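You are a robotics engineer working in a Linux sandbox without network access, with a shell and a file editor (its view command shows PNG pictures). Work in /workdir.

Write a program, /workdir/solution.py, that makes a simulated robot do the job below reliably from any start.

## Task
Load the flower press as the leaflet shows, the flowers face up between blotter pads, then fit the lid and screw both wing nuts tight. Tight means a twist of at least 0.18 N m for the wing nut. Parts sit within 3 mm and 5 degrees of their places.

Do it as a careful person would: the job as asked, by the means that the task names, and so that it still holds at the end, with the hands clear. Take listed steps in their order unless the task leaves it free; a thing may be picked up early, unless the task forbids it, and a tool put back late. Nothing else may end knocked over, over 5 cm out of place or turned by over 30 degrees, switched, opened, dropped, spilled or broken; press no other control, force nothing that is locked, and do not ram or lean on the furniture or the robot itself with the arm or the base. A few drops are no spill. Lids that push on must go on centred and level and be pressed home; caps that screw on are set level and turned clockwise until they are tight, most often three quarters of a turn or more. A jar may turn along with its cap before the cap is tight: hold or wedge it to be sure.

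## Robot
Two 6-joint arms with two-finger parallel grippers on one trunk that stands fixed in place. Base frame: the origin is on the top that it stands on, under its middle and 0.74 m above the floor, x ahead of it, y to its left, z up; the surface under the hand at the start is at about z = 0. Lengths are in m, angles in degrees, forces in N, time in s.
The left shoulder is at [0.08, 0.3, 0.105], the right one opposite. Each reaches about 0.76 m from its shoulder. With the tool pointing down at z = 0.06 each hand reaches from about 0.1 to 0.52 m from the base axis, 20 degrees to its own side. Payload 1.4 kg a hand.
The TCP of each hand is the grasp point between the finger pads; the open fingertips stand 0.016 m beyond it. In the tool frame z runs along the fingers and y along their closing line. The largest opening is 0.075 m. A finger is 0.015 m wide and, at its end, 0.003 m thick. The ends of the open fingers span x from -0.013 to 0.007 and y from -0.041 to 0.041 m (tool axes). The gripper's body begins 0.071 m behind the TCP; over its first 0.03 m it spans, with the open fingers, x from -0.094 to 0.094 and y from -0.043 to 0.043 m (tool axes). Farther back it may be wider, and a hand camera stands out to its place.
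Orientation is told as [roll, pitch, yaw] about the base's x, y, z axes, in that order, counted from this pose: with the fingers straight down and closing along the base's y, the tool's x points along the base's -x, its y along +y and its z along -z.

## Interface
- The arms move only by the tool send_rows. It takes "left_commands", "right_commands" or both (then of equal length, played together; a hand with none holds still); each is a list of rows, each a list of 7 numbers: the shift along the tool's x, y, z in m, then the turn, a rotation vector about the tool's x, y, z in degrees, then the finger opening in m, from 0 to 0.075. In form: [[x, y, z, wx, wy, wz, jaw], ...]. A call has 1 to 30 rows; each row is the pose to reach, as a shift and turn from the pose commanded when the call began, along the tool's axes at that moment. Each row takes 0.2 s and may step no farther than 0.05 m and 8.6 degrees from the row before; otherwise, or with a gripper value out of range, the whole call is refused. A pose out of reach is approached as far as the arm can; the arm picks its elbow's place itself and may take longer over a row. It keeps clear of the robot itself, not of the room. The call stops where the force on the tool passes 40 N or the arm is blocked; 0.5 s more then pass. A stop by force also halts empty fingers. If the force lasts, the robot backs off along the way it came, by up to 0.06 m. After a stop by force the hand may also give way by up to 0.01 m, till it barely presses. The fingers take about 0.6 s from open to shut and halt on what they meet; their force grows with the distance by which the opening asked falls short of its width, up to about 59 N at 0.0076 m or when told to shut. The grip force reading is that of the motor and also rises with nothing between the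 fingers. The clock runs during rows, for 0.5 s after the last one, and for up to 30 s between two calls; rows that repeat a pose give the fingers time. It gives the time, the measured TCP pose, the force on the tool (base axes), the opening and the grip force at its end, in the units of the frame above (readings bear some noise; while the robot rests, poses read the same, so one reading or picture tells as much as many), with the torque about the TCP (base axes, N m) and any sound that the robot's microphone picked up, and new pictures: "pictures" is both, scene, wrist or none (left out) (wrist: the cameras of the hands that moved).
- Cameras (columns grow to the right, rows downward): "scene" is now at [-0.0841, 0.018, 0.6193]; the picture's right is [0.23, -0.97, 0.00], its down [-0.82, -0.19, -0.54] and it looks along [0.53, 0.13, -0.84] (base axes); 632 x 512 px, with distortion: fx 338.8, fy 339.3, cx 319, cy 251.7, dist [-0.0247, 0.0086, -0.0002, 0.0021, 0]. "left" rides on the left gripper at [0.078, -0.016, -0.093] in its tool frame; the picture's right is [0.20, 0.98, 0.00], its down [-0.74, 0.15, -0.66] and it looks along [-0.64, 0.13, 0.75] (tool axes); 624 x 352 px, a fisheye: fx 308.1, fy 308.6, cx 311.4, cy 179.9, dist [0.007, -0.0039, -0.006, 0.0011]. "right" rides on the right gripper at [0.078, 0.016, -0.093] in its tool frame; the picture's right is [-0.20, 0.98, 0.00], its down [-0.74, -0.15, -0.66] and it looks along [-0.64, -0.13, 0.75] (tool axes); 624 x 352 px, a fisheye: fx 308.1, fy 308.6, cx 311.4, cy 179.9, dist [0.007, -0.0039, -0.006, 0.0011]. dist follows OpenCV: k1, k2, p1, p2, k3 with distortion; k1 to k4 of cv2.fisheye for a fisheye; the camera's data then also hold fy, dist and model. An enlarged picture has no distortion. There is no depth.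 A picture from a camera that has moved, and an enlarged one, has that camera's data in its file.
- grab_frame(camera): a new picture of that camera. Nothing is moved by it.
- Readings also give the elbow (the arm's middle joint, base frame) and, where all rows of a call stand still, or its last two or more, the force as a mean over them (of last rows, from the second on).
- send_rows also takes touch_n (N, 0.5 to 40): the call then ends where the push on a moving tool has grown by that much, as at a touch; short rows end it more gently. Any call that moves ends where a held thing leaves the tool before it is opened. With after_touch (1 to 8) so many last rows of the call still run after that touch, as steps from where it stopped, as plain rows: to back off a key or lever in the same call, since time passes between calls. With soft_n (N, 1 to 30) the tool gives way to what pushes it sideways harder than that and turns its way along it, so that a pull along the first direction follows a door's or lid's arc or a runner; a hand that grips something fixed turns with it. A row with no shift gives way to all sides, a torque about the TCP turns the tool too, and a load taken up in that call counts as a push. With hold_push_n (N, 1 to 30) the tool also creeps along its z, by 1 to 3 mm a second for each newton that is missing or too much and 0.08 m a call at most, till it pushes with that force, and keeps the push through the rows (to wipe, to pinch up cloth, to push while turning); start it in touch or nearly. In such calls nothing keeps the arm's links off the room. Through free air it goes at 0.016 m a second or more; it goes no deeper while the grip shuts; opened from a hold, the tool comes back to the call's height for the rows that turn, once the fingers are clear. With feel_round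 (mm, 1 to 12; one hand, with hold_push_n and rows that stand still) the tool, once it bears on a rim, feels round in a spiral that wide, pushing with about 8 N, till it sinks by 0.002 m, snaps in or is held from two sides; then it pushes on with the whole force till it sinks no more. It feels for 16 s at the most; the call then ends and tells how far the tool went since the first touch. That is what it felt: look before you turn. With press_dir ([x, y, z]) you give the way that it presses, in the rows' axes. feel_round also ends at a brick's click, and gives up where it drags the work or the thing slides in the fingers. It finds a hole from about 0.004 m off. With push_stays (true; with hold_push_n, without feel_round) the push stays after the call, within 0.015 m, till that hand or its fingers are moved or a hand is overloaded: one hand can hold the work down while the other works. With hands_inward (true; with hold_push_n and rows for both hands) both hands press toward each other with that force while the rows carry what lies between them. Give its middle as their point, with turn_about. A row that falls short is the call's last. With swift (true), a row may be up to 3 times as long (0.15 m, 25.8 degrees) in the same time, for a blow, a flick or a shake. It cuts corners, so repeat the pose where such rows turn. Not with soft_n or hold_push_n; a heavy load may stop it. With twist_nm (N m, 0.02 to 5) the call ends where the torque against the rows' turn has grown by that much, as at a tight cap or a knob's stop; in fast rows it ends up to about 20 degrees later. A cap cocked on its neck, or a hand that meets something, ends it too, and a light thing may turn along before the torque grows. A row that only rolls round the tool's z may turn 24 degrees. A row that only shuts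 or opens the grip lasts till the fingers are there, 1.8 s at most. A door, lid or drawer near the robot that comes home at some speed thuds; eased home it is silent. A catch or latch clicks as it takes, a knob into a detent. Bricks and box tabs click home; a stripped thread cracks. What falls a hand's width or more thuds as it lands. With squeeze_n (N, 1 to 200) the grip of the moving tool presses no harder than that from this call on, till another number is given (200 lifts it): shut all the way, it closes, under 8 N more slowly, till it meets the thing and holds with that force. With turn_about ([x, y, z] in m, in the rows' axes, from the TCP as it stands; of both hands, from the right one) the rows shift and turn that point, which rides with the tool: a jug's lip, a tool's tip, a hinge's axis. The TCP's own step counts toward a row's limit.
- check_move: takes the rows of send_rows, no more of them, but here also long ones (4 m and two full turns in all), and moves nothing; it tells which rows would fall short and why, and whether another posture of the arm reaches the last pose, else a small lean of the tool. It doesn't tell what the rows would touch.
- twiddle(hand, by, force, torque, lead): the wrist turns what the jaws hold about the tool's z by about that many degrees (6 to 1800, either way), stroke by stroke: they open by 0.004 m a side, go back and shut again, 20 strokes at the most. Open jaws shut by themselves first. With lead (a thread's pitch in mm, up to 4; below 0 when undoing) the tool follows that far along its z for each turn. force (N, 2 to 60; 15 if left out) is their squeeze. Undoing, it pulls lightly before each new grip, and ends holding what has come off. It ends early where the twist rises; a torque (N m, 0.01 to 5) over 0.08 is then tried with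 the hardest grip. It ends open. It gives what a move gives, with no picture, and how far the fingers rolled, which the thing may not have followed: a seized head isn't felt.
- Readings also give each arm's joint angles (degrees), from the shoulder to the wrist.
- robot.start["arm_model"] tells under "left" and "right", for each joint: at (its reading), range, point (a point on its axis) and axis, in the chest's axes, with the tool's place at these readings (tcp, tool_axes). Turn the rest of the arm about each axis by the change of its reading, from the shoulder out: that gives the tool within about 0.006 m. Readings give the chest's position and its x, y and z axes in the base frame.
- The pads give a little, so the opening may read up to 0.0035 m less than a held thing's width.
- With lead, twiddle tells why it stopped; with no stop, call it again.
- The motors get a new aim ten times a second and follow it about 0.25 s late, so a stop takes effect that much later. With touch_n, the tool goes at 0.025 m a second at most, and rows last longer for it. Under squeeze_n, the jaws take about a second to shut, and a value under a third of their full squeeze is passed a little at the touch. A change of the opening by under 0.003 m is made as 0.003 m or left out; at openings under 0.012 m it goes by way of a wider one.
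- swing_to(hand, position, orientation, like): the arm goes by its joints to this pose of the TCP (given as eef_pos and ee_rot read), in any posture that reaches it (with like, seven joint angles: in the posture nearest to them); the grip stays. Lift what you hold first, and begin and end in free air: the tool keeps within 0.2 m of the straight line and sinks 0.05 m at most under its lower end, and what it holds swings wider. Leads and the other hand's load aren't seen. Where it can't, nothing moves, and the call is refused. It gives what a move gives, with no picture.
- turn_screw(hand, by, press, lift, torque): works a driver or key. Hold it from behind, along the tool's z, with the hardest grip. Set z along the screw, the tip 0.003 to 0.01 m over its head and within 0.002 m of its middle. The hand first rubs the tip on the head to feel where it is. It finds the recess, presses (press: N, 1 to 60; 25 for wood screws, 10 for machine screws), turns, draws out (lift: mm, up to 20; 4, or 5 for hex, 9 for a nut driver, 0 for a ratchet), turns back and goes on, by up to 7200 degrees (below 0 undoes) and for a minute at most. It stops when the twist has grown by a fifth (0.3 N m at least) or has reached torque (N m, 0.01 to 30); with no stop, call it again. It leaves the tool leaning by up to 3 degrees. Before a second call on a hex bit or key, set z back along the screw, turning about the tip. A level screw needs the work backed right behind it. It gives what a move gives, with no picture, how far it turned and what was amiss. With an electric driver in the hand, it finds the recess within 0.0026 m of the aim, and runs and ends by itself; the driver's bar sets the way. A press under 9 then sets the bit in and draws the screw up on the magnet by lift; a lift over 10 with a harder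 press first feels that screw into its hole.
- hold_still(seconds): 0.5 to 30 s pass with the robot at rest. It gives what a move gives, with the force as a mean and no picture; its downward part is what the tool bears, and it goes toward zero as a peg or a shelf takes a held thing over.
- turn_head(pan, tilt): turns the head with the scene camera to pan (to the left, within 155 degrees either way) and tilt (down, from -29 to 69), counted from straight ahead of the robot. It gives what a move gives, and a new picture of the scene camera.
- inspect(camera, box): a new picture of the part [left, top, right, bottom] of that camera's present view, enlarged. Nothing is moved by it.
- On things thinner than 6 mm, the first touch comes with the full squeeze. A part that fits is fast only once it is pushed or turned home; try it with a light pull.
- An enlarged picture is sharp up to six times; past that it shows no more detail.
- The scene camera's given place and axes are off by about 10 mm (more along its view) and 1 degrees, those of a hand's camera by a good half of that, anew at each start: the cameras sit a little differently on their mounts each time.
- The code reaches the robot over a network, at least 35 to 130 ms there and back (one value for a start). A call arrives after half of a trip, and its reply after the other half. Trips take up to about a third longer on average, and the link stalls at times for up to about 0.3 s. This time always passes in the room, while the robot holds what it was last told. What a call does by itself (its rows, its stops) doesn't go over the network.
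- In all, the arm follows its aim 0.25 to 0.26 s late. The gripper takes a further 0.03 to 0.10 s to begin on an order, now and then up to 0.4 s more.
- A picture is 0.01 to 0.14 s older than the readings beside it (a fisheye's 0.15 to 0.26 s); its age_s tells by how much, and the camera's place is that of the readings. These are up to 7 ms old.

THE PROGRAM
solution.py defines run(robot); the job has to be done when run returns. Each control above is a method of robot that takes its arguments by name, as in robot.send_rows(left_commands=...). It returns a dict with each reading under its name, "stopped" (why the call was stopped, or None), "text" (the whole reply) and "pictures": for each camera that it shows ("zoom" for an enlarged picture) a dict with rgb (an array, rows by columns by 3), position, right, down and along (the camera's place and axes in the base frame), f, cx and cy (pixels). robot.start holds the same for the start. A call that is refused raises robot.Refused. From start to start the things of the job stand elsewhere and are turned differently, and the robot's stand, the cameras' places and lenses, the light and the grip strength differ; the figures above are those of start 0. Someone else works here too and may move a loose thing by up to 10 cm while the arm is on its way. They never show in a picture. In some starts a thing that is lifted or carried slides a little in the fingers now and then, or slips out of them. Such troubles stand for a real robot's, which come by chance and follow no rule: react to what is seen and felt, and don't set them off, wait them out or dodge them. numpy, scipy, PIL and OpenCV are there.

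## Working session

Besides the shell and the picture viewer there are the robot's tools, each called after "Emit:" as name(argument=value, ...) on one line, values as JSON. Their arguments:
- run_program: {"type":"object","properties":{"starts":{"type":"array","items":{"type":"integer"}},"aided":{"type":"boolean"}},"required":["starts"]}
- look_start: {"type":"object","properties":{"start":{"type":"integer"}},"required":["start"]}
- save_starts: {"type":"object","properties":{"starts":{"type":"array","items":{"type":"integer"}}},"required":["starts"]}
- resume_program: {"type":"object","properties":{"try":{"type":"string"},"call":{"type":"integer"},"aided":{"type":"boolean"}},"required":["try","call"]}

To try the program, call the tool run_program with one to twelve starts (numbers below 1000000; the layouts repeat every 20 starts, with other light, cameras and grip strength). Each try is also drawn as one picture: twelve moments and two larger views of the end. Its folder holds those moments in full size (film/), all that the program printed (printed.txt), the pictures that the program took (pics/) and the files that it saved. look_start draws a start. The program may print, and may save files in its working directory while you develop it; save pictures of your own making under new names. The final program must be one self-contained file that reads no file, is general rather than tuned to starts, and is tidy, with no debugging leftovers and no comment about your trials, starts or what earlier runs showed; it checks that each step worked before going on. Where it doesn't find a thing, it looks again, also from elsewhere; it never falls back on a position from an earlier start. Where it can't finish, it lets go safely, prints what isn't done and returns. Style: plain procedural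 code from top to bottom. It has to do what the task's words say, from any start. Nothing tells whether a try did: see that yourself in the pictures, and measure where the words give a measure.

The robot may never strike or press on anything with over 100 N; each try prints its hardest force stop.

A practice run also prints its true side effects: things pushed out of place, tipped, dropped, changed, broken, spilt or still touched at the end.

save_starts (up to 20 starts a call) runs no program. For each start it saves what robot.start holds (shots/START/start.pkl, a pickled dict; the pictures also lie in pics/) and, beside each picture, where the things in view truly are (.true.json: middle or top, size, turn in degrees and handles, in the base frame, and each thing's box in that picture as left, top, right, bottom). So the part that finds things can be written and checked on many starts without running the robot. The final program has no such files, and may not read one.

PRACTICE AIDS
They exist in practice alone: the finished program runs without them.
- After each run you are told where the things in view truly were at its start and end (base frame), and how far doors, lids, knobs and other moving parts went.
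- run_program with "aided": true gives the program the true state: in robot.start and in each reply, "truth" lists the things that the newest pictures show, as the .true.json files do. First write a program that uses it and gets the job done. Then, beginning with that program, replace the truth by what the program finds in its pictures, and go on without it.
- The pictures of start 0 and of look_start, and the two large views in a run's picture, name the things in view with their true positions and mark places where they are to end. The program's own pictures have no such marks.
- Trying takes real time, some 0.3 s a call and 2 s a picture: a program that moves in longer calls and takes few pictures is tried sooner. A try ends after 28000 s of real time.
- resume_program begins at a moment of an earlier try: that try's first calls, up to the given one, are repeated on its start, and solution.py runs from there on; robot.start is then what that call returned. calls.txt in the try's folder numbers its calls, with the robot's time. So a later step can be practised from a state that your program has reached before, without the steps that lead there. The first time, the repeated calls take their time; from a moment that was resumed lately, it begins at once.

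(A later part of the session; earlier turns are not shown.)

```bash
cd /workdir && cat src/30_cam.py src/40_edges.py src/45_small.py
```

```text
# ---------------------------------------------------------------- pictures

def camera_pose(picture):
    return pose(squared([picture["right"], picture["down"], picture["along"]]), picture["position"])


def project(view, points):
    """The pixels at which points of the base frame show."""
    lens = view.lens
    x, y, z = np.moveaxis((np.asarray(points, float) - view.T[:3, 3]) @ view.T[:3, :3], -1, 0)
    if lens.get("model") == "fisheye":
        radius = np.hypot(x, y) + 1e-12
        angle = np.minimum(np.arctan2(radius, z), 1.5)
        scale = angle * np.polyval([*lens["dist"][::-1], 1], angle ** 2) / radius
        u, v = x * scale, y * scale
    else:
        u, v = x / np.maximum(z, 1e-3), y / np.maximum(z, 1e-3)
        if "dist" in lens:
            k1, k2, p1, p2, k3 = lens["dist"]
            r2 = np.minimum(u * u + v * v, 4)
            scale = 1 + r2 * (k1 + r2 * (k2 + r2 * k3))
            u, v = (u * scale + 2 * p1 * u * v + p2 * (r2 + 2 * u * u),
                    v * scale + p1 * (r2 + 2 * v * v) + 2 * p2 * u * v)
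    return np.stack([lens["cx"] + lens["f"] * u, lens["cy"] + lens.get("fy", lens["f"]) * v], -1).clip(-3e3, 3e3)


def sample(image, pixels, outside=0.0):
    grid = pixels.reshape(len(pixels), -1, 2).astype(np.float32)
    values = cv2.remap(image, grid[..., 0], grid[..., 1], cv2.INTER_LINEAR,
                       borderMode=cv2.BORDER_CONSTANT, borderValue=(outside,) * 4)
    return values.reshape(pixels.shape[:-1] + image.shape[2:])


def lens_of(picture):
    return {"size": np.shape(picture["rgb"])[:2], **{k: v for k, v in picture.items() if k != "rgb"}}


def make_view(picture, T, tint):
    """A picture with its camera's pose, and two hue maps that count from the board's colour."""
    rgb = np.asarray(picture["rgb"], np.float32) + 4
    log = np.log(rgb)
    tint = (0, 0) if tint is None else tint
    view = Bag(lens=lens_of(picture), T=T, rgb=rgb,
               red=log[..., 0] - log[..., 1] - np.float32(tint[0]),
               yellow=log[..., 1] - log[..., 2] - np.float32(tint[1]),
               light=rgb.mean(2), clear=np.ones(rgb.shape[:2], np.float32))
    view.clear[:3] = view.clear[-3:] = view.clear[:, :3] = view.clear[:, -3:] = 0
    return view


def hide(view, corners, margin=3):
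    """Marks the part of the picture that a convex body covers."""
    corners = np.asarray(corners)
    share = np.linspace(0, 1, 5)[:, None, None, None]
    points = (corners[:, None] * share + corners[None] * (1 - share)).reshape(-1, 3)
    hull = cv2.convexHull(project(view, points).round().astype(np.int32))
    view.clear = view.clear.copy()
    cv2.fillConvexPoly(view.clear, hull, 0)
    cv2.polylines(view.clear, [hull], True, 0, 2 * margin + 1)


def finger_parts(width):
    """Convex pieces of both fingers, in the tool's frame."""
    rings = np.array([(16, -5.2, 5.5, 0, 3.2), (-3, -20, 5.5, 0, 6), (-24, -34.5, 6.5, 1, 12),
                      (-47.5, -45.5, 7, 3, 22), (-77.5, -25, 9, 6, 29)]) / 1000
    return [np.array([(x, side * (width / 2 + y), z) for z, back, front, inner, outer in rings[k:k + 2]
                      for x in (back, front) for y in (inner, outer)]) for side in (-1, 1) for k in range(4)]


def hand_view(arm, points=None):
    """What the hand's camera sees now; enlarged round the points if there are any."""
    camera = tool(arm) @ arm.eye
    if points is not None:
        picture = job.robot.inspect(camera=arm.name, box=zoom_box(arm.lens, camera, points))["pictures"]["zoom"]
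    else:
        picture = (arm.reply.get("pictures") or job.robot.grab_frame(camera=arm.name)["pictures"])[arm.name]
    view = make_view(picture, camera, arm.tint)
    for part in finger_parts(arm.width):
        hide(view, apply(tool(arm), part), 2 + round(picture["f"] / 300) if arm.tips else 18)
    return view


def zoom_box(lens, camera, points):
    pixels = project(Bag(lens=lens, T=camera), points)
    height, width = lens["size"]
    low, high = pixels.min(0).clip(0, [width - 20, height - 20]), pixels.max(0).clip(20, [width, height])
    return [int(low[0]), int(low[1]), int(high[0]), int(high[1])]


def scene_view(points):
    """An enlarged picture from the scene camera that takes in these points."""
    camera = nudged(job.scene_given, job.scene_errors)
    picture = job.robot.inspect(camera="scene", box=zoom_box(job.scene_lens, camera, points))["pictures"]["zoom"]
    view = make_view(picture, camera, job.scene_tint)
    for arm in job.arms:
        T, places, _ = chain(arm, posture(arm))
        spine = [arm.points[0] * [1, 1, 0], *places[1:5], T[:3, 3] - 0.06 * T[:3, 2]]
        for a, b in zip(spine, spine[1:]):
            hide(view, np.vstack([box_corners(0.03, 0.03, -0.03, 0.03) + end for end in (a, b)]))
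        for part in finger_parts(arm.width) + [box_corners(0.1, 0.045, -0.11, -0.07)]:
            hide(view, apply(T, part))
    return view


def box_corners(half_x, half_y, low, high):
    return np.array([(x, y, z) for x in (-half_x, half_x) for y in (-half_y, half_y) for z in (low, high)])


def ground_grid(centre, half_x, half_y, z, cell):
    xs, ys = np.arange(-half_x, half_x + 1e-9, cell), np.arange(-half_y, half_y + 1e-9, cell)
    return np.stack(np.broadcast_arrays(centre[0] + xs[:, None], centre[1] + ys[None], z), -1)


def ramp(values, low, high):
    return np.clip((values - low) / (high - low), 0, 1).astype(np.float32)


def likeness(view, kind):
    """From 0 to 1, how much each pixel has the colour of this kind of thing."""
    red, yellow = (cv2.GaussianBlur(channel, (0, 0), 0.8) for channel in (view.red, view.yellow))
    if kind == "pad":
        return ramp(red + 0.5 * yellow, -0.09, -0.19) * ramp(yellow, -0.6, -0.45)
    if kind in ("base", "lid"):
        return ramp(red, 0.07, 0.15) * ramp(yellow, -0.15, -0.02) * ramp(yellow - red, 0.4, 0.2)
    if kind == "board":
        return ramp(np.abs(red), 0.08, 0.04) * ramp(np.abs(yellow), 0.14, 0.08)
    if kind == "brass":
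        return ramp(yellow - 0.5 * red, 0.15, 0.35)
    rosy = ramp(red - 0.45 * yellow, 0.16, 0.3) * ramp(yellow, -0.12, -0.28)
    if kind == "purple":
        return rosy * ramp(red + 0.4 * yellow, 0.07, 0.01)
    if kind == "pink":
        return rosy * ramp(red + 0.4 * yellow, 0.01, 0.07)
    return ramp(yellow - red, 0.18, 0.42)


# ---------------------------------------------------------------- fitting known shapes to pictures

# An edge point holds: place, direction along the edge, direction across it, rounding and its look.
PALE_ENDS, DARK_LINE, RED_ENDS, LIGHT_ENDS = range(4)
SEARCH = (14, 10, 6, 4, 2.5, 2)
WIDE_SEARCH = (24, 16, 10, 6, 4, 2.5, 2)


def straight(a, b, across, look, step=0.005, rounding=0.0):
    a, b = np.array(a, float), np.array(b, float)
    count = max(2, round(np.linalg.norm(b - a) / step))
    return np.array([[*a + (b - a) * (k + 0.5) / count, *unit(b - a), *across, rounding, look]
                     for k in range(count)])


def oval(centre, rx, ry, count, look, inward=False, yaw=0.0):
    angle = (np.arange(count) + 0.5) * 2 * np.pi / count
    cos, sin, zero = np.cos(angle), np.sin(angle), np.zeros(count)
    R = spin(yaw * UP).T
    return np.c_[np.c_[rx * cos, ry * sin, zero] @ R + centre, unit(np.c_[-rx * sin, ry * cos, zero]) @ R,
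                 unit(np.c_[ry * cos, rx * sin, zero]) @ R * (-1 if inward else 1), zero, zero + look]


def placed(T, edges):
    R = T[:3, :3].T
    return np.c_[apply(T, edges[:, :3]), edges[:, 3:6] @ R, edges[:, 6:9] @ R, edges[:, 9:]]


def slab_edges(kind, camera, bolts_from=0.0, holes=True):
    """The edges of a slab, from the middle of its top, as a camera at this place sees them."""
    length, width, thick = SLAB[kind]
    inset, bevel = (0.0002, 0.0) if kind == "pad" else (0.0016, 0.0015)
    parts = []
    for out, far, along, half in (((1, 0, 0), length, (0, 1, 0), width), ((0, 1, 0), width, (1, 0, 0), length)):
        for sign in (-1, 1):
            out_, along_ = sign * np.array(out, float), (half - 0.005) * np.array(along, float)
            near = kind != "pad" and camera @ out_ > far
            middle = (far - inset) * out_ - (thick - bevel if near else bevel) * UP
            parts.append(straight(middle - along_, middle + along_, out_, PALE_ENDS if kind == "pad" else RED_ENDS,
                                  0.006 if half > 0.05 else 0.003, bevel))
    if kind == "pad":
        parts += [oval((k * SPOT_PITCH, 0, 0), SPOT_R, SPOT_R, 28, DARK_LINE) for k in (-1, 0, 1)]
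    if kind != "base" and holes:
        parts += [oval((k * BOLT_X, 0, -0.7 * bevel), HOLE_R, HOLE_R, 10, LIGHT_ENDS, True) for k in (-1, 1)]
    if kind == "lid":
        for x, size in ((-0.04, 0.008), (0.0, 0.012), (0.04, 0.008)):
            for yaw in np.arange(8) * 45 * DEG:
                centre = (x + size * np.cos(yaw), size * np.sin(yaw), 0)
                parts.append(oval(centre, 0.5 * size, 0.24 * size, 4, LIGHT_ENDS, True, yaw))
    if kind == "base":
        for x in (-BOLT_X, BOLT_X):
            across = unit(np.cross(UP, camera - (x, 0, 0)))
            top = BOLT_TOP - RESTING_TOP["base"] - 0.002
            parts += [straight((x, 0, min(bolts_from + 0.003, top - 0.005)), (x, 0, top), side * across,
                               RED_ENDS, 0.005, -0.9 * BOLT_R) for side in (-1, 1)]
    return np.vstack(parts)


def outline_points(view, edges):
    """Where edges lie as seen from the camera: a rounded edge shows at its silhouette."""
    side = unit(np.cross(edges[:, 3:6], edges[:, :3] - view.T[:3, 3]))
    side *= np.sign((side * edges[:, 6:9]).sum(1))[:, None]
    return edges[:, :3] + edges[:, 9:10] * side, side


def find_edges(view, edges, search):
    """For each edge point, the pixel nearby at which the picture shows such an edge."""
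    points, side = outline_points(view, edges)
    pixel = project(view, points)
    along = unit(project(view, points + 1e-4 * edges[:, 3:6]) - pixel)
    normal = along[:, ::-1] * [-1, 1]
    normal *= np.sign(((project(view, points + 1e-4 * side) - pixel) * normal).sum(1))[:, None]
    offsets = np.arange(-search - 4, search + 4.1, 0.5)
    grid = (pixel[:, None, None] + offsets[None, :, None, None] * normal[:, None, None]
            + np.array([-1.2, 0, 1.2])[None, None, :, None] * along[:, None, None])
    look = edges[:, 10].astype(int)
    profile = np.choose(look[:, None], [sample(channel, grid, 1.0).mean(2)
                                        for channel in (view.rgb[..., 2], view.light, view.red, view.light)])
    brightness = np.where(look[:, None] == RED_ENDS, 1.0, gaussian_filter1d(profile, 4, axis=1))
    response = np.where(look[:, None] == DARK_LINE, gaussian_filter1d(profile, 2.0, axis=1, order=2, truncate=6),
                        -gaussian_filter1d(profile, 2.0, axis=1, order=1))
    strength = response / brightness / np.array([0.015, 0.002, 0.008, 0.015])[look][:, None]
    peak = (response > np.roll(response, 1, 1)) & (response >= np.roll(response, -1, 1)) & (np.abs(offsets) <= search)
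    score = np.where(peak & (strength > 1), np.minimum(strength, 3 + 0.1 * strength), 0)
    score *= np.exp(-0.5 * (offsets / search) ** 2)
    rows, best = np.arange(len(edges)), score.argmax(1).clip(1, len(offsets) - 2)
    before, top, after = (response[rows, best + k] for k in (-1, 0, 1))
    shift = offsets[best] + 0.25 * np.clip((before - after) / np.minimum(before - 2 * top + after, -1e-9), -1, 1)
    found = pixel + shift[:, None] * normal
    visible = sample(view.clear, pixel[:, None])[:, 0] > 0.99
    usable = visible & (score[rows, best] > 0) & (sample(view.clear, found[:, None])[:, 0] > 0.99)
    return points, found, normal, usable, visible


def fit_shape(view, T, edges, spread, searches):
    """Fits a shape's pose to the picture. Spread is how far the first guess may be off, as a twist."""
    guess, prior = T, np.diag(1 / np.asarray(spread, float) ** 2)
    for search in searches:
        points, found, normal, usable, visible = find_edges(view, placed(T, edges), search)
        if usable.sum() < 12:
            return Bag(T=guess, share=0.0, count=0, information=prior * 0)
        local = apply(inverse(T), points[usable])
        found, normal, scale = found[usable], normal[usable], max(0.5, search / 4)
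        for _ in range(4):
            points = apply(T, local)
            pixel = project(view, points)
            miss = ((found - pixel) * normal).sum(1)
            slope = np.stack([((project(view, points + 1e-5 * axis) - pixel) * normal).sum(1) / 1e-5
                              for axis in np.eye(3)], 1)
            J = np.c_[slope, np.cross(points - T[:3, 3], slope)]
            weight = 1 / (1 + (miss / scale) ** 2) / (2 * scale) ** 2
            information = J.T @ (weight[:, None] * J)
            T = nudged(T, np.linalg.solve(information + prior, J.T @ (weight * miss) + prior @ gap(guess, T)))
    count = int((np.abs(miss) < 1.0).sum())
    return Bag(T=T, share=count / visible.sum(), count=count, information=information)


def fit_slab(view, kind, T, spread, searches=SEARCH, **options):
    edges = slab_edges(kind, apply(inverse(T), view.T[:3, 3]), **options)
    return fit_shape(view, T, edges, spread, searches)


def slab_candidates(view, kind, centre, half_x, half_y, z, count, yaws=np.arange(0, 180, 4) * DEG):
    """The poses at which a slab's colour and size fit the picture best."""
    cell = 0.003
    length, width, thick = SLAB[kind]
    grid = ground_grid(centre, half_x + 0.12, half_y + 0.12, z - (0 if kind == "pad" else thick / 2), cell)
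    pixels = project(view, grid)
    evidence = (2 * sample(likeness(view, kind), pixels) - 1) * sample(view.clear, pixels)
    offsets = ground_grid((0, 0), 0.126, 0.126, 0, cell)
    scores = []
    for yaw in yaws:
        local = np.abs(offsets @ spin(yaw * UP))
        beyond = np.maximum(local[..., 0] - length, local[..., 1] - width - (0 if kind == "pad" else 0.004))
        inside, rim, ring = beyond < 0, (beyond < 0) & (beyond > -0.01), (beyond > 0) & (beyond < 0.01)
        kernel = 0.25 * inside / inside.sum() + 0.25 * rim / rim.sum() - 0.5 * ring / ring.sum()
        scores.append(cv2.filter2D(evidence, -1, kernel.astype(np.float32), borderType=cv2.BORDER_CONSTANT))
    best, turn = np.max(scores, 0), np.argmax(scores, 0)
    best[(np.abs(grid[..., :2] - centre[:2]) > (half_x, half_y)).any(-1)] = -1
    poses = []
    while len(poses) < count and best.max() > 0.15:
        at = np.unravel_index(best.argmax(), best.shape)
        poses.append(level(*grid[at][:2], z, yaws[turn[at]]))
        best[np.linalg.norm(grid - grid[at], axis=-1) < 0.045] = -1
    return poses


# ---------------------------------------------------------------- flowers and nuts in pictures

def ring(radius, z, count=48):
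    angle = np.arange(count) * 2 * np.pi / count
    return np.c_[radius * np.cos(angle), radius * np.sin(angle), np.full(count, z)]


def flower_parts():
    """A flower as a convex cloud of points, from the middle of its underside."""
    return [np.vstack([ring(radius, z) for radius, z in FLOWER_RINGS])]


def nut_parts():
    """A nut's hub and wings as convex clouds of points, from the middle of its underside."""
    corners = np.array(WING)
    outline = np.vstack([np.linspace(a, b, 4, endpoint=False) for a, b in zip(corners, np.roll(corners, -1, 0))])
    wings = [np.array([(side * x, y, z) for x, z in outline for y in (-WING_HALF, WING_HALF)]) for side in (-1, 1)]
    return [np.vstack([ring(HUB_R, 0), ring(HUB_R, HUB_H)])] + wings


def signed_distance(mask):
    """Pixels from the mask's edge, below zero inside."""
    mask = mask.astype(np.uint8)
    inside, outside = (cv2.distanceTransform(m, cv2.DIST_L2, cv2.DIST_MASK_PRECISE) for m in (mask, 1 - mask))
    return cv2.GaussianBlur(np.where(mask, 0.5 - inside, outside - 0.5).astype(np.float32), (0, 0), 1)


def grown(mask, pixels):
    """The mask grown by a round margin; shrunk if that is below zero."""
    if pixels < 0:
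        return ~grown(~mask, -pixels)
    return cv2.distanceTransform((~mask).astype(np.uint8), cv2.DIST_L2, cv2.DIST_MASK_PRECISE) <= pixels


def pixels_per_mm(view, place):
    return 0.001 * view.lens["f"] / np.linalg.norm(place - view.T[:3, 3])


def covered(view, parts, T):
    """The pixels that a shape covers."""
    mask = np.zeros(view.clear.shape, np.uint8)
    for part in parts:
        hull = cv2.convexHull((project(view, apply(T, part)) * 16).astype(np.int32))
        cv2.fillConvexPoly(mask, hull, 1, shift=4)
    return mask > 0


def silhouette(view, parts, T):
    """The points of a shape that lie on its outline and are in plain view."""
    pixels = [project(view, apply(T, part)) for part in parts]
    hulls = [cv2.convexHull(p.astype(np.float32)) for p in pixels]
    points, pixels = np.vstack(parts), np.vstack(pixels)
    depth = np.max([[cv2.pointPolygonTest(hull, (float(u), float(v)), True) for u, v in pixels] for hull in hulls], 0)
    return points[(depth < 0.05) & (sample(view.clear, pixels[:, None])[:, 0] > 0.99)]


def fit_outline(view, mask, parts, T, spread, anchor=None):
    """Fits a shape's pose to a mask; an anchor is a point of the shape and the pixel where it shows."""
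    per_mm = pixels_per_mm(view, T[:3, 3])
    distance, spread, x = signed_distance(mask) / per_mm, np.asarray(spread, float), np.zeros(6)

    def beyond(x, points):
        pixels = project(view, apply(nudged(T, x * spread), points))
        return map_coordinates(distance, pixels.T[::-1], order=1, mode="nearest")

    def misses(x, points, scale):
        miss = beyond(x, points) / scale
        extra = [] if anchor is None else (project(view, apply(nudged(T, x * spread), anchor[0])) - anchor[1]) / per_mm
        return np.r_[0.7 * miss / (1 + miss ** 2) ** 0.4, 4 * np.array(extra), x]

    for scale in (2.0, 1.0, 0.5, 0.35):
        points = silhouette(view, parts, nudged(T, x * spread))
        if len(points) < 10:
            return Bag(T=T, cover=0.0, snug=0.0)
        x = least_squares(misses, x, args=(points, scale), method="lm", xtol=1e-3).x
    shape = covered(view, parts, nudged(T, x * spread)) & (view.clear > 0)
    return Bag(T=nudged(T, x * spread), cover=(shape & mask).sum() / max(1, shape.sum()),
               snug=np.mean(np.abs(beyond(x, points)) < 0.8))


def patch_near(view, kind, place, radius, low, high):
    """The patch of a colour that lies in an upright cylinder, without threads and specks."""
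    region = covered(view, [np.vstack([ring(radius, low), ring(radius, high)])], pose(p=place))
    mask = (likeness(view, kind) > 0.5) & region & (view.clear > 0)
    thread = 0.35 * pixels_per_mm(view, place)
    mask = grown(grown(mask, -thread), thread) & mask
    count, labels = cv2.connectedComponents(mask.astype(np.uint8))
    core = covered(view, [ring(0.55 * radius, (low + high) / 2)], pose(p=place))
    inner = np.bincount(labels[core & mask], minlength=count)
    return (inner > 0.1 * inner.max())[labels]


def filled(mask):
    """The mask without its holes."""
    contours = cv2.findContours(mask.astype(np.uint8), cv2.RETR_EXTERNAL, cv2.CHAIN_APPROX_SIMPLE)[0]
    return cv2.drawContours(np.zeros(mask.shape, np.uint8), contours, -1, 1, -1) > 0


def fit_flower(view, colour, T, spread):
    """Fits a flower by the tips of its petals and by its heart, which shows only when it lies face up."""
    per_mm = pixels_per_mm(view, T[:3, 3])
    mask = patch_near(view, colour, T[:3, 3], FLOWER_R + 0.008, -0.004, 0.009)
    if mask.sum() < 150 * per_mm ** 2:
        return Bag(T=T, cover=0.0, snug=0.0, heart=0.0)
    mask = filled(grown(grown(mask, 8 * per_mm), -8 * per_mm))
    radius, weight = 1000 * HEART_R * per_mm, (mask * view.clear).astype(np.float32)
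    hue = view.red - 0.3 * view.yellow if colour == "yellow" else 0.1 * view.yellow
    near, wide = (cv2.GaussianBlur(hue * weight, (0, 0), size) / (cv2.GaussianBlur(weight, (0, 0), size) + 1e-3)
                  for size in (0.55 * radius, 1.5 * radius))
    contrast = (near - wide) * grown(mask, -1.3 * radius) * covered(view, [ring(0.011, HEART_Z)], T) * view.clear
    row, column = np.unravel_index(contrast.argmax(), contrast.shape)
    fit = fit_outline(view, mask, flower_parts(), T, spread, ((0, 0, HEART_Z), np.array([column, row], float)))
    fit.heart = contrast.max()
    return fit


def fit_nut(view, T, spread, any_yaw=False):
    """Fits a wing nut; its turn is first sought all round if that is not known."""
    mask = filled(patch_near(view, "brass", T[:3, 3], 0.022, -0.002, 0.02))
    parts = nut_parts()
    if any_yaw and mask.any():
        middle = ground_point(view, (columns.mean(), rows.mean()), T[2, 3] + 0.007)
        T = max((level(*middle[:2], T[2, 3], yaw) for yaw in np.arange(0, 180, 10) * DEG),
                key=lambda guess: (covered(view, parts, guess) & mask).sum() / (covered(view, parts, guess) | mask).sum())
    return fit_outline(view, mask, parts, T, spread)


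def ground_point(view, pixel, z):
    """The point at this height that shows at a pixel of an enlarged picture."""
    lens = view.lens
    ray = view.T[:3, :3] @ ((pixel[0] - lens["cx"]) / lens["f"], (pixel[1] - lens["cy"]) / lens["f"], 1)
    return view.T[:3, 3] + ray * (z - view.T[2, 3]) / ray[2]


def spots(view, kind, centre, half, z, radius, least):
    """Places where a round patch of a colour and size stands out, the plainest first."""
    cell = 0.002
    grid = ground_grid(centre, half[0] + 0.04, half[1] + 0.04, z, cell)
    pixels = project(view, grid)
    image = likeness(view, kind)
    if kind in ("purple", "pink"):
        image = np.maximum(image, filled(image > 0.5).astype(np.float32))
    evidence = sample(image * view.clear, pixels)
    if kind == "brass":
        evidence[grown(cv2.blur(evidence, (31, 31)) > 0.7, 22)] = 0
    reach_ = np.linalg.norm(ground_grid((0, 0), 0.036, 0.036, 0, cell), axis=-1)
    inside, around = reach_ < radius, (reach_ > radius + 0.005) & (reach_ < radius + 0.012)
    score = cv2.filter2D(evidence, -1, (inside / inside.sum() - 1.2 * around / around.sum()).astype(np.float32))
    score[(np.abs(grid[..., :2] - centre[:2]) > half).any(-1)] = 0
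    places = []
    while score.max() > least:
        at = np.unravel_index(score.argmax(), score.shape)
        places.append(Bag(p=grid[at], score=float(score[at])))
        score[np.linalg.norm(grid - grid[at], axis=-1) < 0.03] = 0
    return places
```

```bash
cd /workdir && cat src/50_calib.py src/55_bench.py
```

```text
# ---------------------------------------------------------------- first survey and calibration

LOOSE = (0.012, 0.012, 0.012, 5 * DEG, 5 * DEG, 5 * DEG)
BENCH, BENCH_HALF = np.array([0.35, 0.15, 0.0]), (0.27, 0.50)


def board_tint(view, points):
    """The commonest hue among the brighter of these points, which is the board's."""
    pixels = project(view, points.reshape(-1, 1, 3))
    smooth = [cv2.GaussianBlur(channel, (0, 0), 1.5) for channel in (view.red, view.yellow, view.light)]
    red, yellow, light, clear = (sample(channel, pixels)[:, 0] for channel in smooth + [view.clear])
    keep = (clear > 0.99) & (light >= np.median(light[clear > 0.99]))
    hues = np.c_[red, yellow][keep][::max(1, keep.sum() // 1500)]
    near = np.abs(hues[:, None] - hues[None]).max(-1) < 0.04
    return np.median(hues[near[near.sum(1).argmax()]], 0)


def find_slabs(look, kind, count, avoid=(), top=None):
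    """Looks for slabs of a kind that lie on the bench, or at about the height top."""
    wide = look(box_corners(BENCH_HALF[0] + 0.05, BENCH_HALF[1] + 0.05, 0, 0.02) + BENCH)
    found = []
    for guess in slab_candidates(wide, kind, BENCH, *BENCH_HALF, top or RESTING_TOP[kind], count + 3):
        if len(found) < count and all(apart(guess[:3, 3], T[:3, 3]) > 0.04 for T in [*avoid, *(f.T for f in found)]):
            view = look(apply(guess, box_corners(0.125, 0.06, -0.02, 0.08)))
            fit = fit_slab(view, kind, guess, LOOSE, WIDE_SEARCH)
            if fit.share > 0.6 and fit.count > 60:
                found.append(fit)
    return found


def first_survey():
    """Finds base, lid and pads; what the scene camera saw of them goes into the calibration."""
    job.scene_tint = None
    middle = ground_grid((0.33, 0.03), 0.15, 0.2, BOARD_TOP, 0.006)
    job.scene_tint = board_tint(scene_view(middle.reshape(-1, 3)), middle)
    job.marks, job.sightings = [], []
    for kind, count in (("lid", 1), ("base", 1), ("pad", 4)):
        fits = find_slabs(scene_view, kind, count, [mark.T for mark in job.marks])
        if not fits:
            raise Trouble("the %s was not found" % kind)
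        for fit in fits:
            job.marks.append(Bag(kind=kind, T=level(*fit.T[:2, 3], RESTING_TOP[kind], heading(fit.T))))
            add_sighting(None, job.scene_given, len(job.marks) - 1, fit)
    adjust()


def add_sighting(arm, camera, index, fit):
    noise = np.diag(np.array([3e-4] * 3 + [0.08 * DEG] * 3) ** 2)
    covariance = np.linalg.inv(fit.information + np.eye(6)) + noise
    job.sightings.append(Bag(arm=arm, index=index, seen=inverse(camera) @ fit.T,
                             joints=arm and (arm.motor.copy(), arm.slack.copy()),
                             whiten=np.linalg.cholesky(np.linalg.inv(covariance)).T))


def eye(arm, motor, slack, errors):
    """Where a hand's camera would be with these errors."""
    T = chain(arm.model, links(arm, motor, slack, errors))[0]
    return stand(arm, errors) @ T @ nudged(arm.mount, errors[10:16])


def sight_fingertips(arm, views):
    """Finds the ends of the open fingers, which stay dark in all of the hand's pictures."""
    view = Bag(lens=arm.lens, T=arm.eye)
    light = np.max([v.light for v in views], 0)
    arm.tips = []
    for side in (-1, 1):
        end = np.array([FINGER_END[0], side * (OPEN / 2 + FINGER_END[1]), TIP])
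        expected, ahead = project(view, [end, end + (0.001, 0, 0.001)])
        grid = expected + np.stack(np.meshgrid(np.arange(-35, 35, 0.25), np.arange(-35, 50, 0.25)), -1)
        patch = sample(light, grid)
        dark = patch < 0.65 * np.percentile(patch[-80:], 10) + 0.35 * np.percentile(patch[:140], 50)
        labels = cv2.connectedComponents(dark.astype(np.uint8))[1]
        if dark[-1].any():
            finger = grid[labels == np.bincount(labels[-1][dark[-1]]).argmax()]
            outward = unit(ahead - expected)
            far = finger @ outward
            middle = finger[far > far.max() - 1.0].mean(0)
            arm.tips.append((end, middle + outward * (far.max() - middle @ outward)))


def adjust():
    """Finds the errors of arms and cameras, and the slabs' places, that best explain all sightings."""
    size, scene_spread = len(ERROR_MEAN), np.array([0.01] * 3 + [1 * DEG] * 3)

    def unpack(x):
        marks = [level(px, py, mark.T[2, 3], yaw) for mark, (px, py, yaw) in zip(job.marks, x[2 * size + 6:].reshape(-1, 3))]
        return {"left": x[:size], "right": x[size:2 * size]}, x[2 * size:2 * size + 6], marks

    def misses(x):
        errors, scene, marks = unpack(x)
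        terms = [(e - ERROR_MEAN) / ERROR_SPREAD for e in errors.values()] + [scene / scene_spread]
        for arm in job.arms:
            camera = nudged(arm.mount, errors[arm.name][10:16])
            terms += [(project(Bag(lens=arm.lens, T=camera), end) - pixel) / 0.5 for end, pixel in arm.tips]
        cameras = {}
        for s in job.sightings:
            key = s.arm and s.joints[0].tobytes()
            if key not in cameras:
                cameras[key] = eye(s.arm, *s.joints, errors[s.arm.name]) if s.arm else nudged(job.scene_given, scene)
            miss = s.whiten @ gap(cameras[key] @ s.seen, marks[s.index])
            terms.append(miss / (1 + miss @ miss / 16) ** 0.25)
        return np.concatenate(terms)

    start = np.r_[job.left.errors, job.right.errors, job.scene_errors,
                  np.ravel([(*mark.T[:2, 3], heading(mark.T)) for mark in job.marks])]
    result = least_squares(misses, start, method="lm", x_scale=0.01, ftol=1e-4)
    errors, job.scene_errors, marks = unpack(result.x)
    for arm in job.arms:
        set_errors(arm, errors[arm.name])
    for mark, T in zip(job.marks, marks):
        mark.T = T
    job.misfit = np.linalg.norm(result.fun[-6 * len(job.sightings):].reshape(-1, 6), axis=1)


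def swing_view(view):
    """Turns a hand camera's assumed pose till the slabs' colours lie where the slabs are."""
    maps = {kind: cv2.GaussianBlur((2 * likeness(view, kind) - 1) * view.clear, (0, 0), 3) for kind in ("pad", "lid")}
    groups = []
    for mark in job.marks:
        length, width, _ = SLAB[mark.kind]
        for grow, sign in ((-0.007, 1), (0.009, -1)):
            rim = ([(x * length, y * (width + grow), 0) for x in np.linspace(-0.9, 0.9, 7) for y in (-1, 1)]
                   + [(x * (length + grow), y * width, 0) for x in (-1, 1) for y in (-0.6, 0, 0.6)])
            groups.append((maps["pad" if mark.kind == "pad" else "lid"], apply(mark.T, rim) - view.T[:3, 3], sign))
    best = np.zeros(3)
    for step, count in ((1.5 * DEG, 6), (0.5 * DEG, 2)):
        ticks = np.arange(-count, count + 1) * step
        turns = best + np.stack(np.meshgrid(ticks, ticks, ticks), -1).reshape(-1, 3)
        spins = np.array([spin(turn) for turn in turns])
        score = sum(sign * sample(image, project(view, rays @ spins + view.T[:3, 3])).sum(1)
                    for image, rays, sign in groups)
        best = turns[(score - 100 * (turns ** 2).sum(1)).argmax()]
    view.T = nudged(view.T, np.r_[0, 0, 0, best])


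def sight_marks(arm, views):
    """Adds what a hand's camera sees of the slabs to the sightings."""
    view = hand_view(arm)
    if arm.tint is None:
        base = next(mark.T for mark in job.marks if mark.kind == "base")
        arm.tint = board_tint(view, ground_grid(base[:2, 3] - (0.03, 0.12), 0.12, 0.16, BOARD_TOP, 0.005))
        view = hand_view(arm)
    views.append(view)
    swing_view(view)
    count = 0
    for index, mark in enumerate(job.marks):
        if np.linalg.norm(mark.T[:3, 3] - view.T[:3, 3]) < 0.45:
            fit = fit_slab(view, mark.kind, mark.T, LOOSE)
            if fit.share > 0.75 and fit.count > 55:
                add_sighting(arm, view.T, index, fit)
                count += 1
    return count


def view_pose(arm, target, yaw, lean=0.0, roll=0.0, height=TRAVEL_Z, ahead=24 * DEG):
    """A pose at this height from which the hand's camera sees the target above the fingertips."""
    R = hand_axes(yaw, lean, roll)
    ray, offset = R @ (-np.sin(ahead), 0.1 * -np.sign(arm.mount[1, 3]), np.cos(ahead)), R @ arm.mount[:3, 3]
    return pose(R, target - ray * (target[2] - height - offset[2]) / ray[2] - offset)


def calibrate():
    """Shows each hand's camera the slabs from several postures."""
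    base, lid = (next(mark.T[:3, 3] for mark in job.marks if mark.kind == kind) for kind in ("base", "lid"))
    pads = sorted((mark.T[:3, 3] for mark in job.marks if mark.kind == "pad"), key=lambda p: p[0])
    rack, kit = np.mean(pads, 0), (2 * base + lid) / 3
    plans = {"left": [(kit + (0, 0.05, 0), -60, 22, 0, 0.16), (rack, -85, 0, 0, 0.12), (rack, 0, 0, 0, 0.12),
                      (rack, 80, 0, 0, 0.10), (pads[0], -60, 0, 0, 0.07), (pads[-1], -90, 0, 0, 0.07),
                      (rack, -90, 15, 0, 0.08), (rack, 70, 15, 10, 0.12), (pads[-1], -10, 20, 0, 0.10),
                      (base + (0, 0.05, 0), -90, 0, 0, 0.13), (base - (0, 0.04, 0), -90, 0, 0, 0.13),
                      (kit, -10, 0, 0, 0.13), (kit, 45, 0, 0, 0.13)],
             "right": [(kit, 55, 32, 0, 0.16), (kit, 90, 25, 0, 0.14), (kit, 30, 25, 0, 0.14),
                       (base, 70, 42, 0, 0.17), (base - (0, 0.05, 0), 100, 10, 0, 0.13),
                       (base - (0, 0.05, 0), 60, 12, -15, 0.13), (kit, 75, 38, 15, 0.13),
                       (base - (0, 0.03, 0), 120, 25, 0, 0.14), (base - (0, 0.03, 0), 0, 15, 25, 0.14)]}
    for arm in job.arms:
        good, views = 0, []
        for target, yaw, lean, roll, height in plans[arm.name]:
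            goal = leaned(arm, view_pose(arm, target, yaw * DEG, lean * DEG, roll * DEG, height), 25 * DEG,
                          margin=5 * DEG)
            if goal is None:
                continue
            travel(arm, goal, 0.135 if good < 2 or arm is job.right else height, exact=True, pictures="wrist")
            if sight_marks(arm, views):
                good += 1
                if good in (1, 2, 4, 7):
                    adjust()
        if good < 4:
            raise Trouble("the %s arm could not be calibrated" % arm.name)
        sight_fingertips(arm, views)
        adjust()
        park(arm)


def set_up(robot):
    job.robot = robot
    job.arms = job.left, job.right = [make_arm(name, robot.start) for name in ("left", "right")]
    job.scene_given = camera_pose(robot.start["pictures"]["scene"])
    job.scene_lens = lens_of(robot.start["pictures"]["scene"])
    job.scene_errors = np.zeros(6)


# ---------------------------------------------------------------- what lies on the bench

def lookouts():
    """Ways to look at the bench, each more thorough than the last; they take points and give a view."""
    yield scene_view
    for arm in job.arms:
        park(arm)
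    yield scene_view
    for arm, places in ((job.left, ((0.25, 0.45), (0.45, 0.35), (0.4, 0.1), (0.18, 0.05))),
                        (job.right, ((0.42, -0.1), (0.25, -0.1), (0.35, -0.3)))):
        for place in places:
            goal = leaned(arm, view_pose(arm, np.r_[place, 0], azimuth(arm, place), 10 * DEG, height=0.15), 30 * DEG)
            if goal is not None and travel(arm, goal, exact=True, jaw=OPEN):
                yield lambda points: hand_view(arm, points)
        park(arm)


def survey(look):
    """Brings the lists of loose flowers and nuts up to date wherever the bench can be seen."""
    centre, half = np.array([0.33, 0.03, 0.0]), (0.28, 0.39)
    view = look(box_corners(*half, 0, 0.02) + centre)
    hide(view, apply(job.press, box_corners(0.1, 0.028, 0, job.stack + FLOWER_H)))
    for side in job.nuts_on:
        hide(view, apply(job.press, box_corners(0.02, 0.02, job.stack, job.stack + 0.03) + (side * BOLT_X, 0, 0)))
    seen = [Bag(kind=colour, p=spot.p) for colour in LAYERS for spot in spots(view, colour, centre, half, 0.013, 0.017, 0.6)]
    seen += [Bag(kind="nut", p=spot.p) for spot in spots(view, "brass", centre, half, 0.015, 0.009, 0.3)
             if all(apart(spot.p, thing.p) > 0.026 for thing in seen)][:2 - len(job.nuts_on)]
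    hidden = [thing for thing in job.things if all(apart(thing.p, other.p) > 0.03 for other in seen)
              and sample(view.clear, project(view, ring(0.025, 0, 8) + thing.p)[:, None]).min() < 0.5]
    job.things = seen + hidden
    keep("survey", view, things=job.things)
    return view


def failures_at(place):
    return sum(apart(place, other) < 0.02 for other in job.failures)


def find_thing(kind):
    """The loose flower of this colour, or the nut, that is easiest to take."""
    best = None
    for look in lookouts():
        survey(look)
        found = [thing for thing in job.things if thing.kind == kind and failures_at(thing.p) < 5]
        best = min(found, key=lambda thing: apart(thing.p, job.left.points[0]) + failures_at(thing.p), default=None)
        if best is not None and (failures_at(best.p) == 0 or look is not scene_view or job.left.parked):
            return best
    if best is None:
        raise Trouble("no %s was found" % (kind if kind == "nut" else kind + " flower"))
    return best


def map_board():
    """Notes the places that lie well within the spread of the kit, and so on its board."""
    places = [thing.p[:2] for thing in job.things] + [mark.T[:2, 3] for mark in job.marks]
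    hull = cv2.convexHull(np.array(places, np.float32))
    grid = ground_grid(np.mean(places, 0), 0.3, 0.3, BOARD_TOP, 0.005).reshape(-1, 3)
    job.board = grid[[cv2.pointPolygonTest(hull, (float(x), float(y)), True) > 0.022 for x, y, _ in grid]]


def slab_points(kind, z):
    length, width, _ = SLAB[kind]
    return np.array([(x, y, z) for x in np.linspace(-length, length, 19) for y in np.linspace(-width, width, 7)])


def obstacles(ignore=None):
    """Points all over what stands on the bench."""
    bolts = [(x, 0, z) for x in (-BOLT_X, BOLT_X) for z in np.linspace(0, BOLT_TOP - RESTING_TOP["base"], 9)]
    points = [apply(job.press, np.vstack([slab_points("base", 0), slab_points("pad", job.stack), bolts]))]
    points += [apply(T, slab_points(kind, 0)) for kind, poses in job.slabs.items() for T in poses]
    for thing in job.things + job.layer:
        if thing is not ignore:
            radius, z = (0.016, 0.008) if thing.kind == "nut" else (FLOWER_R, 0.004)
            points += [ring(radius, z, 16) + thing.p, ring(radius / 2, z, 6) + thing.p]
    return np.vstack(points)


def hand_gap(T, jaw, points):
    """How near a hand comes to these points, or to the leaflet that leans away behind the kit."""
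    x, y, z = apply(inverse(T), points[points[:, 2] > apply(T, (0, 0, TIP))[2] - 0.001]).T
    up, aside = TIP - z, np.abs(y)
    body = np.max([np.abs(x) - 0.094, aside - 0.043, z + 0.071], 0)
    fingers = np.max([-up, x - 0.007, -0.8 * (x + 0.005 + 0.7 * up), 0.01 - aside, aside - jaw / 2 - 0.003 - 0.25 * up], 0)
    corners = apply(T, box_corners(0.094, 0.043, -0.071, -0.071))
    leaflet = 0.8 * (job.back + 0.7 * corners[:, 2] - corners[:, 0]).min()
    return min(np.minimum(body, fingers).min(), max(leaflet, 0) + 0.006)


def free_place():
    """A clear place on the board that both hands reach well."""
    room = cKDTree(obstacles()[:, :2]).query(job.board[:, :2])[0]
    far = np.max([np.linalg.norm(job.board[:, :2] - arm.points[0][:2], axis=1) for arm in job.arms], 0)
    press = np.linalg.norm(np.maximum(np.abs(apply(inverse(job.press), job.board))[:, :2] - SLAB["base"][:2], 0), axis=1)
    cost = (0.1 * far + np.maximum(0, far - 0.42) + 8 * np.maximum(0, 0.04 - room) + 2 * np.maximum(0, 0.07 - press)
            + 0.02 * np.array([failures_at(place) for place in job.board]))
    return job.board[cost.argmin()]


def hand_over(place, tip_z, yaw, lean=0.0):
    """The tool's pose with the lowest corners of its fingertips at a height, round a place."""
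    R = hand_axes(yaw, lean)
    grip = np.r_[place[:2], tip_z + 0.003 + 0.005 * np.sin(abs(lean))]
    return pose(R, grip - R @ (0, 0, TIP - 0.003))


def easiest_grip(arm, place, tip_z, jaw, leans, ignore=None, dislike=lambda yaw: 0.0):
    """The best pose for a hand round a place, clear of other things and in reach; or None."""
    points, way, options = obstacles(ignore), azimuth(arm, place), []
    for turn in np.arange(-120, 121, 5) * DEG:
        for lean in leans:
            grip = hand_over(place, tip_z, way + turn, lean)
            gap_ = hand_gap(grip, jaw, points)
            cost = 0.1 * abs(turn) + 3 * lean + 100 * max(0, 0.008 - gap_) + 500 * max(0, 0.002 - gap_)
            options.append((cost + dislike(way + turn), len(options), grip))
    return next((grip for _, _, grip in sorted(options)
                 if all(reach(arm, raised(grip, dz), 6 * DEG) is not None for dz in (0.04, 0))), None)


def carry(arm, goal, **options):
    """Takes the hand to a pose, staying low where its way does not lead past the press."""
    way = np.linspace(tool(arm)[:3, 3], goal[:3, 3], 12)
    near = np.abs(apply(inverse(job.press), way))[:, :2] < (0.19, 0.125)
    return travel(arm, goal, TRAVEL_Z if near.all(1).any() else 0.07, **options)


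def lower(arm, goal, **options):
    """Goes straight and slowly to a pose; gives how far above it the tool has stopped."""
    if not move(arm, [goal], step=0.004, **options):
        raise Mishap("the hand was stopped")
    return tool(arm)[2, 3] - goal[2, 3]


def back_off(arm):
    """Opens the fingers a little and lifts the hand clear."""
    if arm.jaw < arm.width - 0.001 or arm.jaw == 0:
        set_jaw(arm, min(OPEN, arm.width + 0.014))
    here = tool(arm)
    way = [T for T in (raised(here, 0.025), highest(arm, here, TRAVEL_Z))
           if T[2, 3] < TRAVEL_Z + 0.001 and reach(arm, T, 1.2 * DEG) is not None]
    if way:
        move(arm, way, step=0.015)
    get_in_step(arm)


def attempts(count, what):
    """Counts the attempts at a step, and gives the step up after the last."""
    yield from range(count)
    raise Trouble(what)
```

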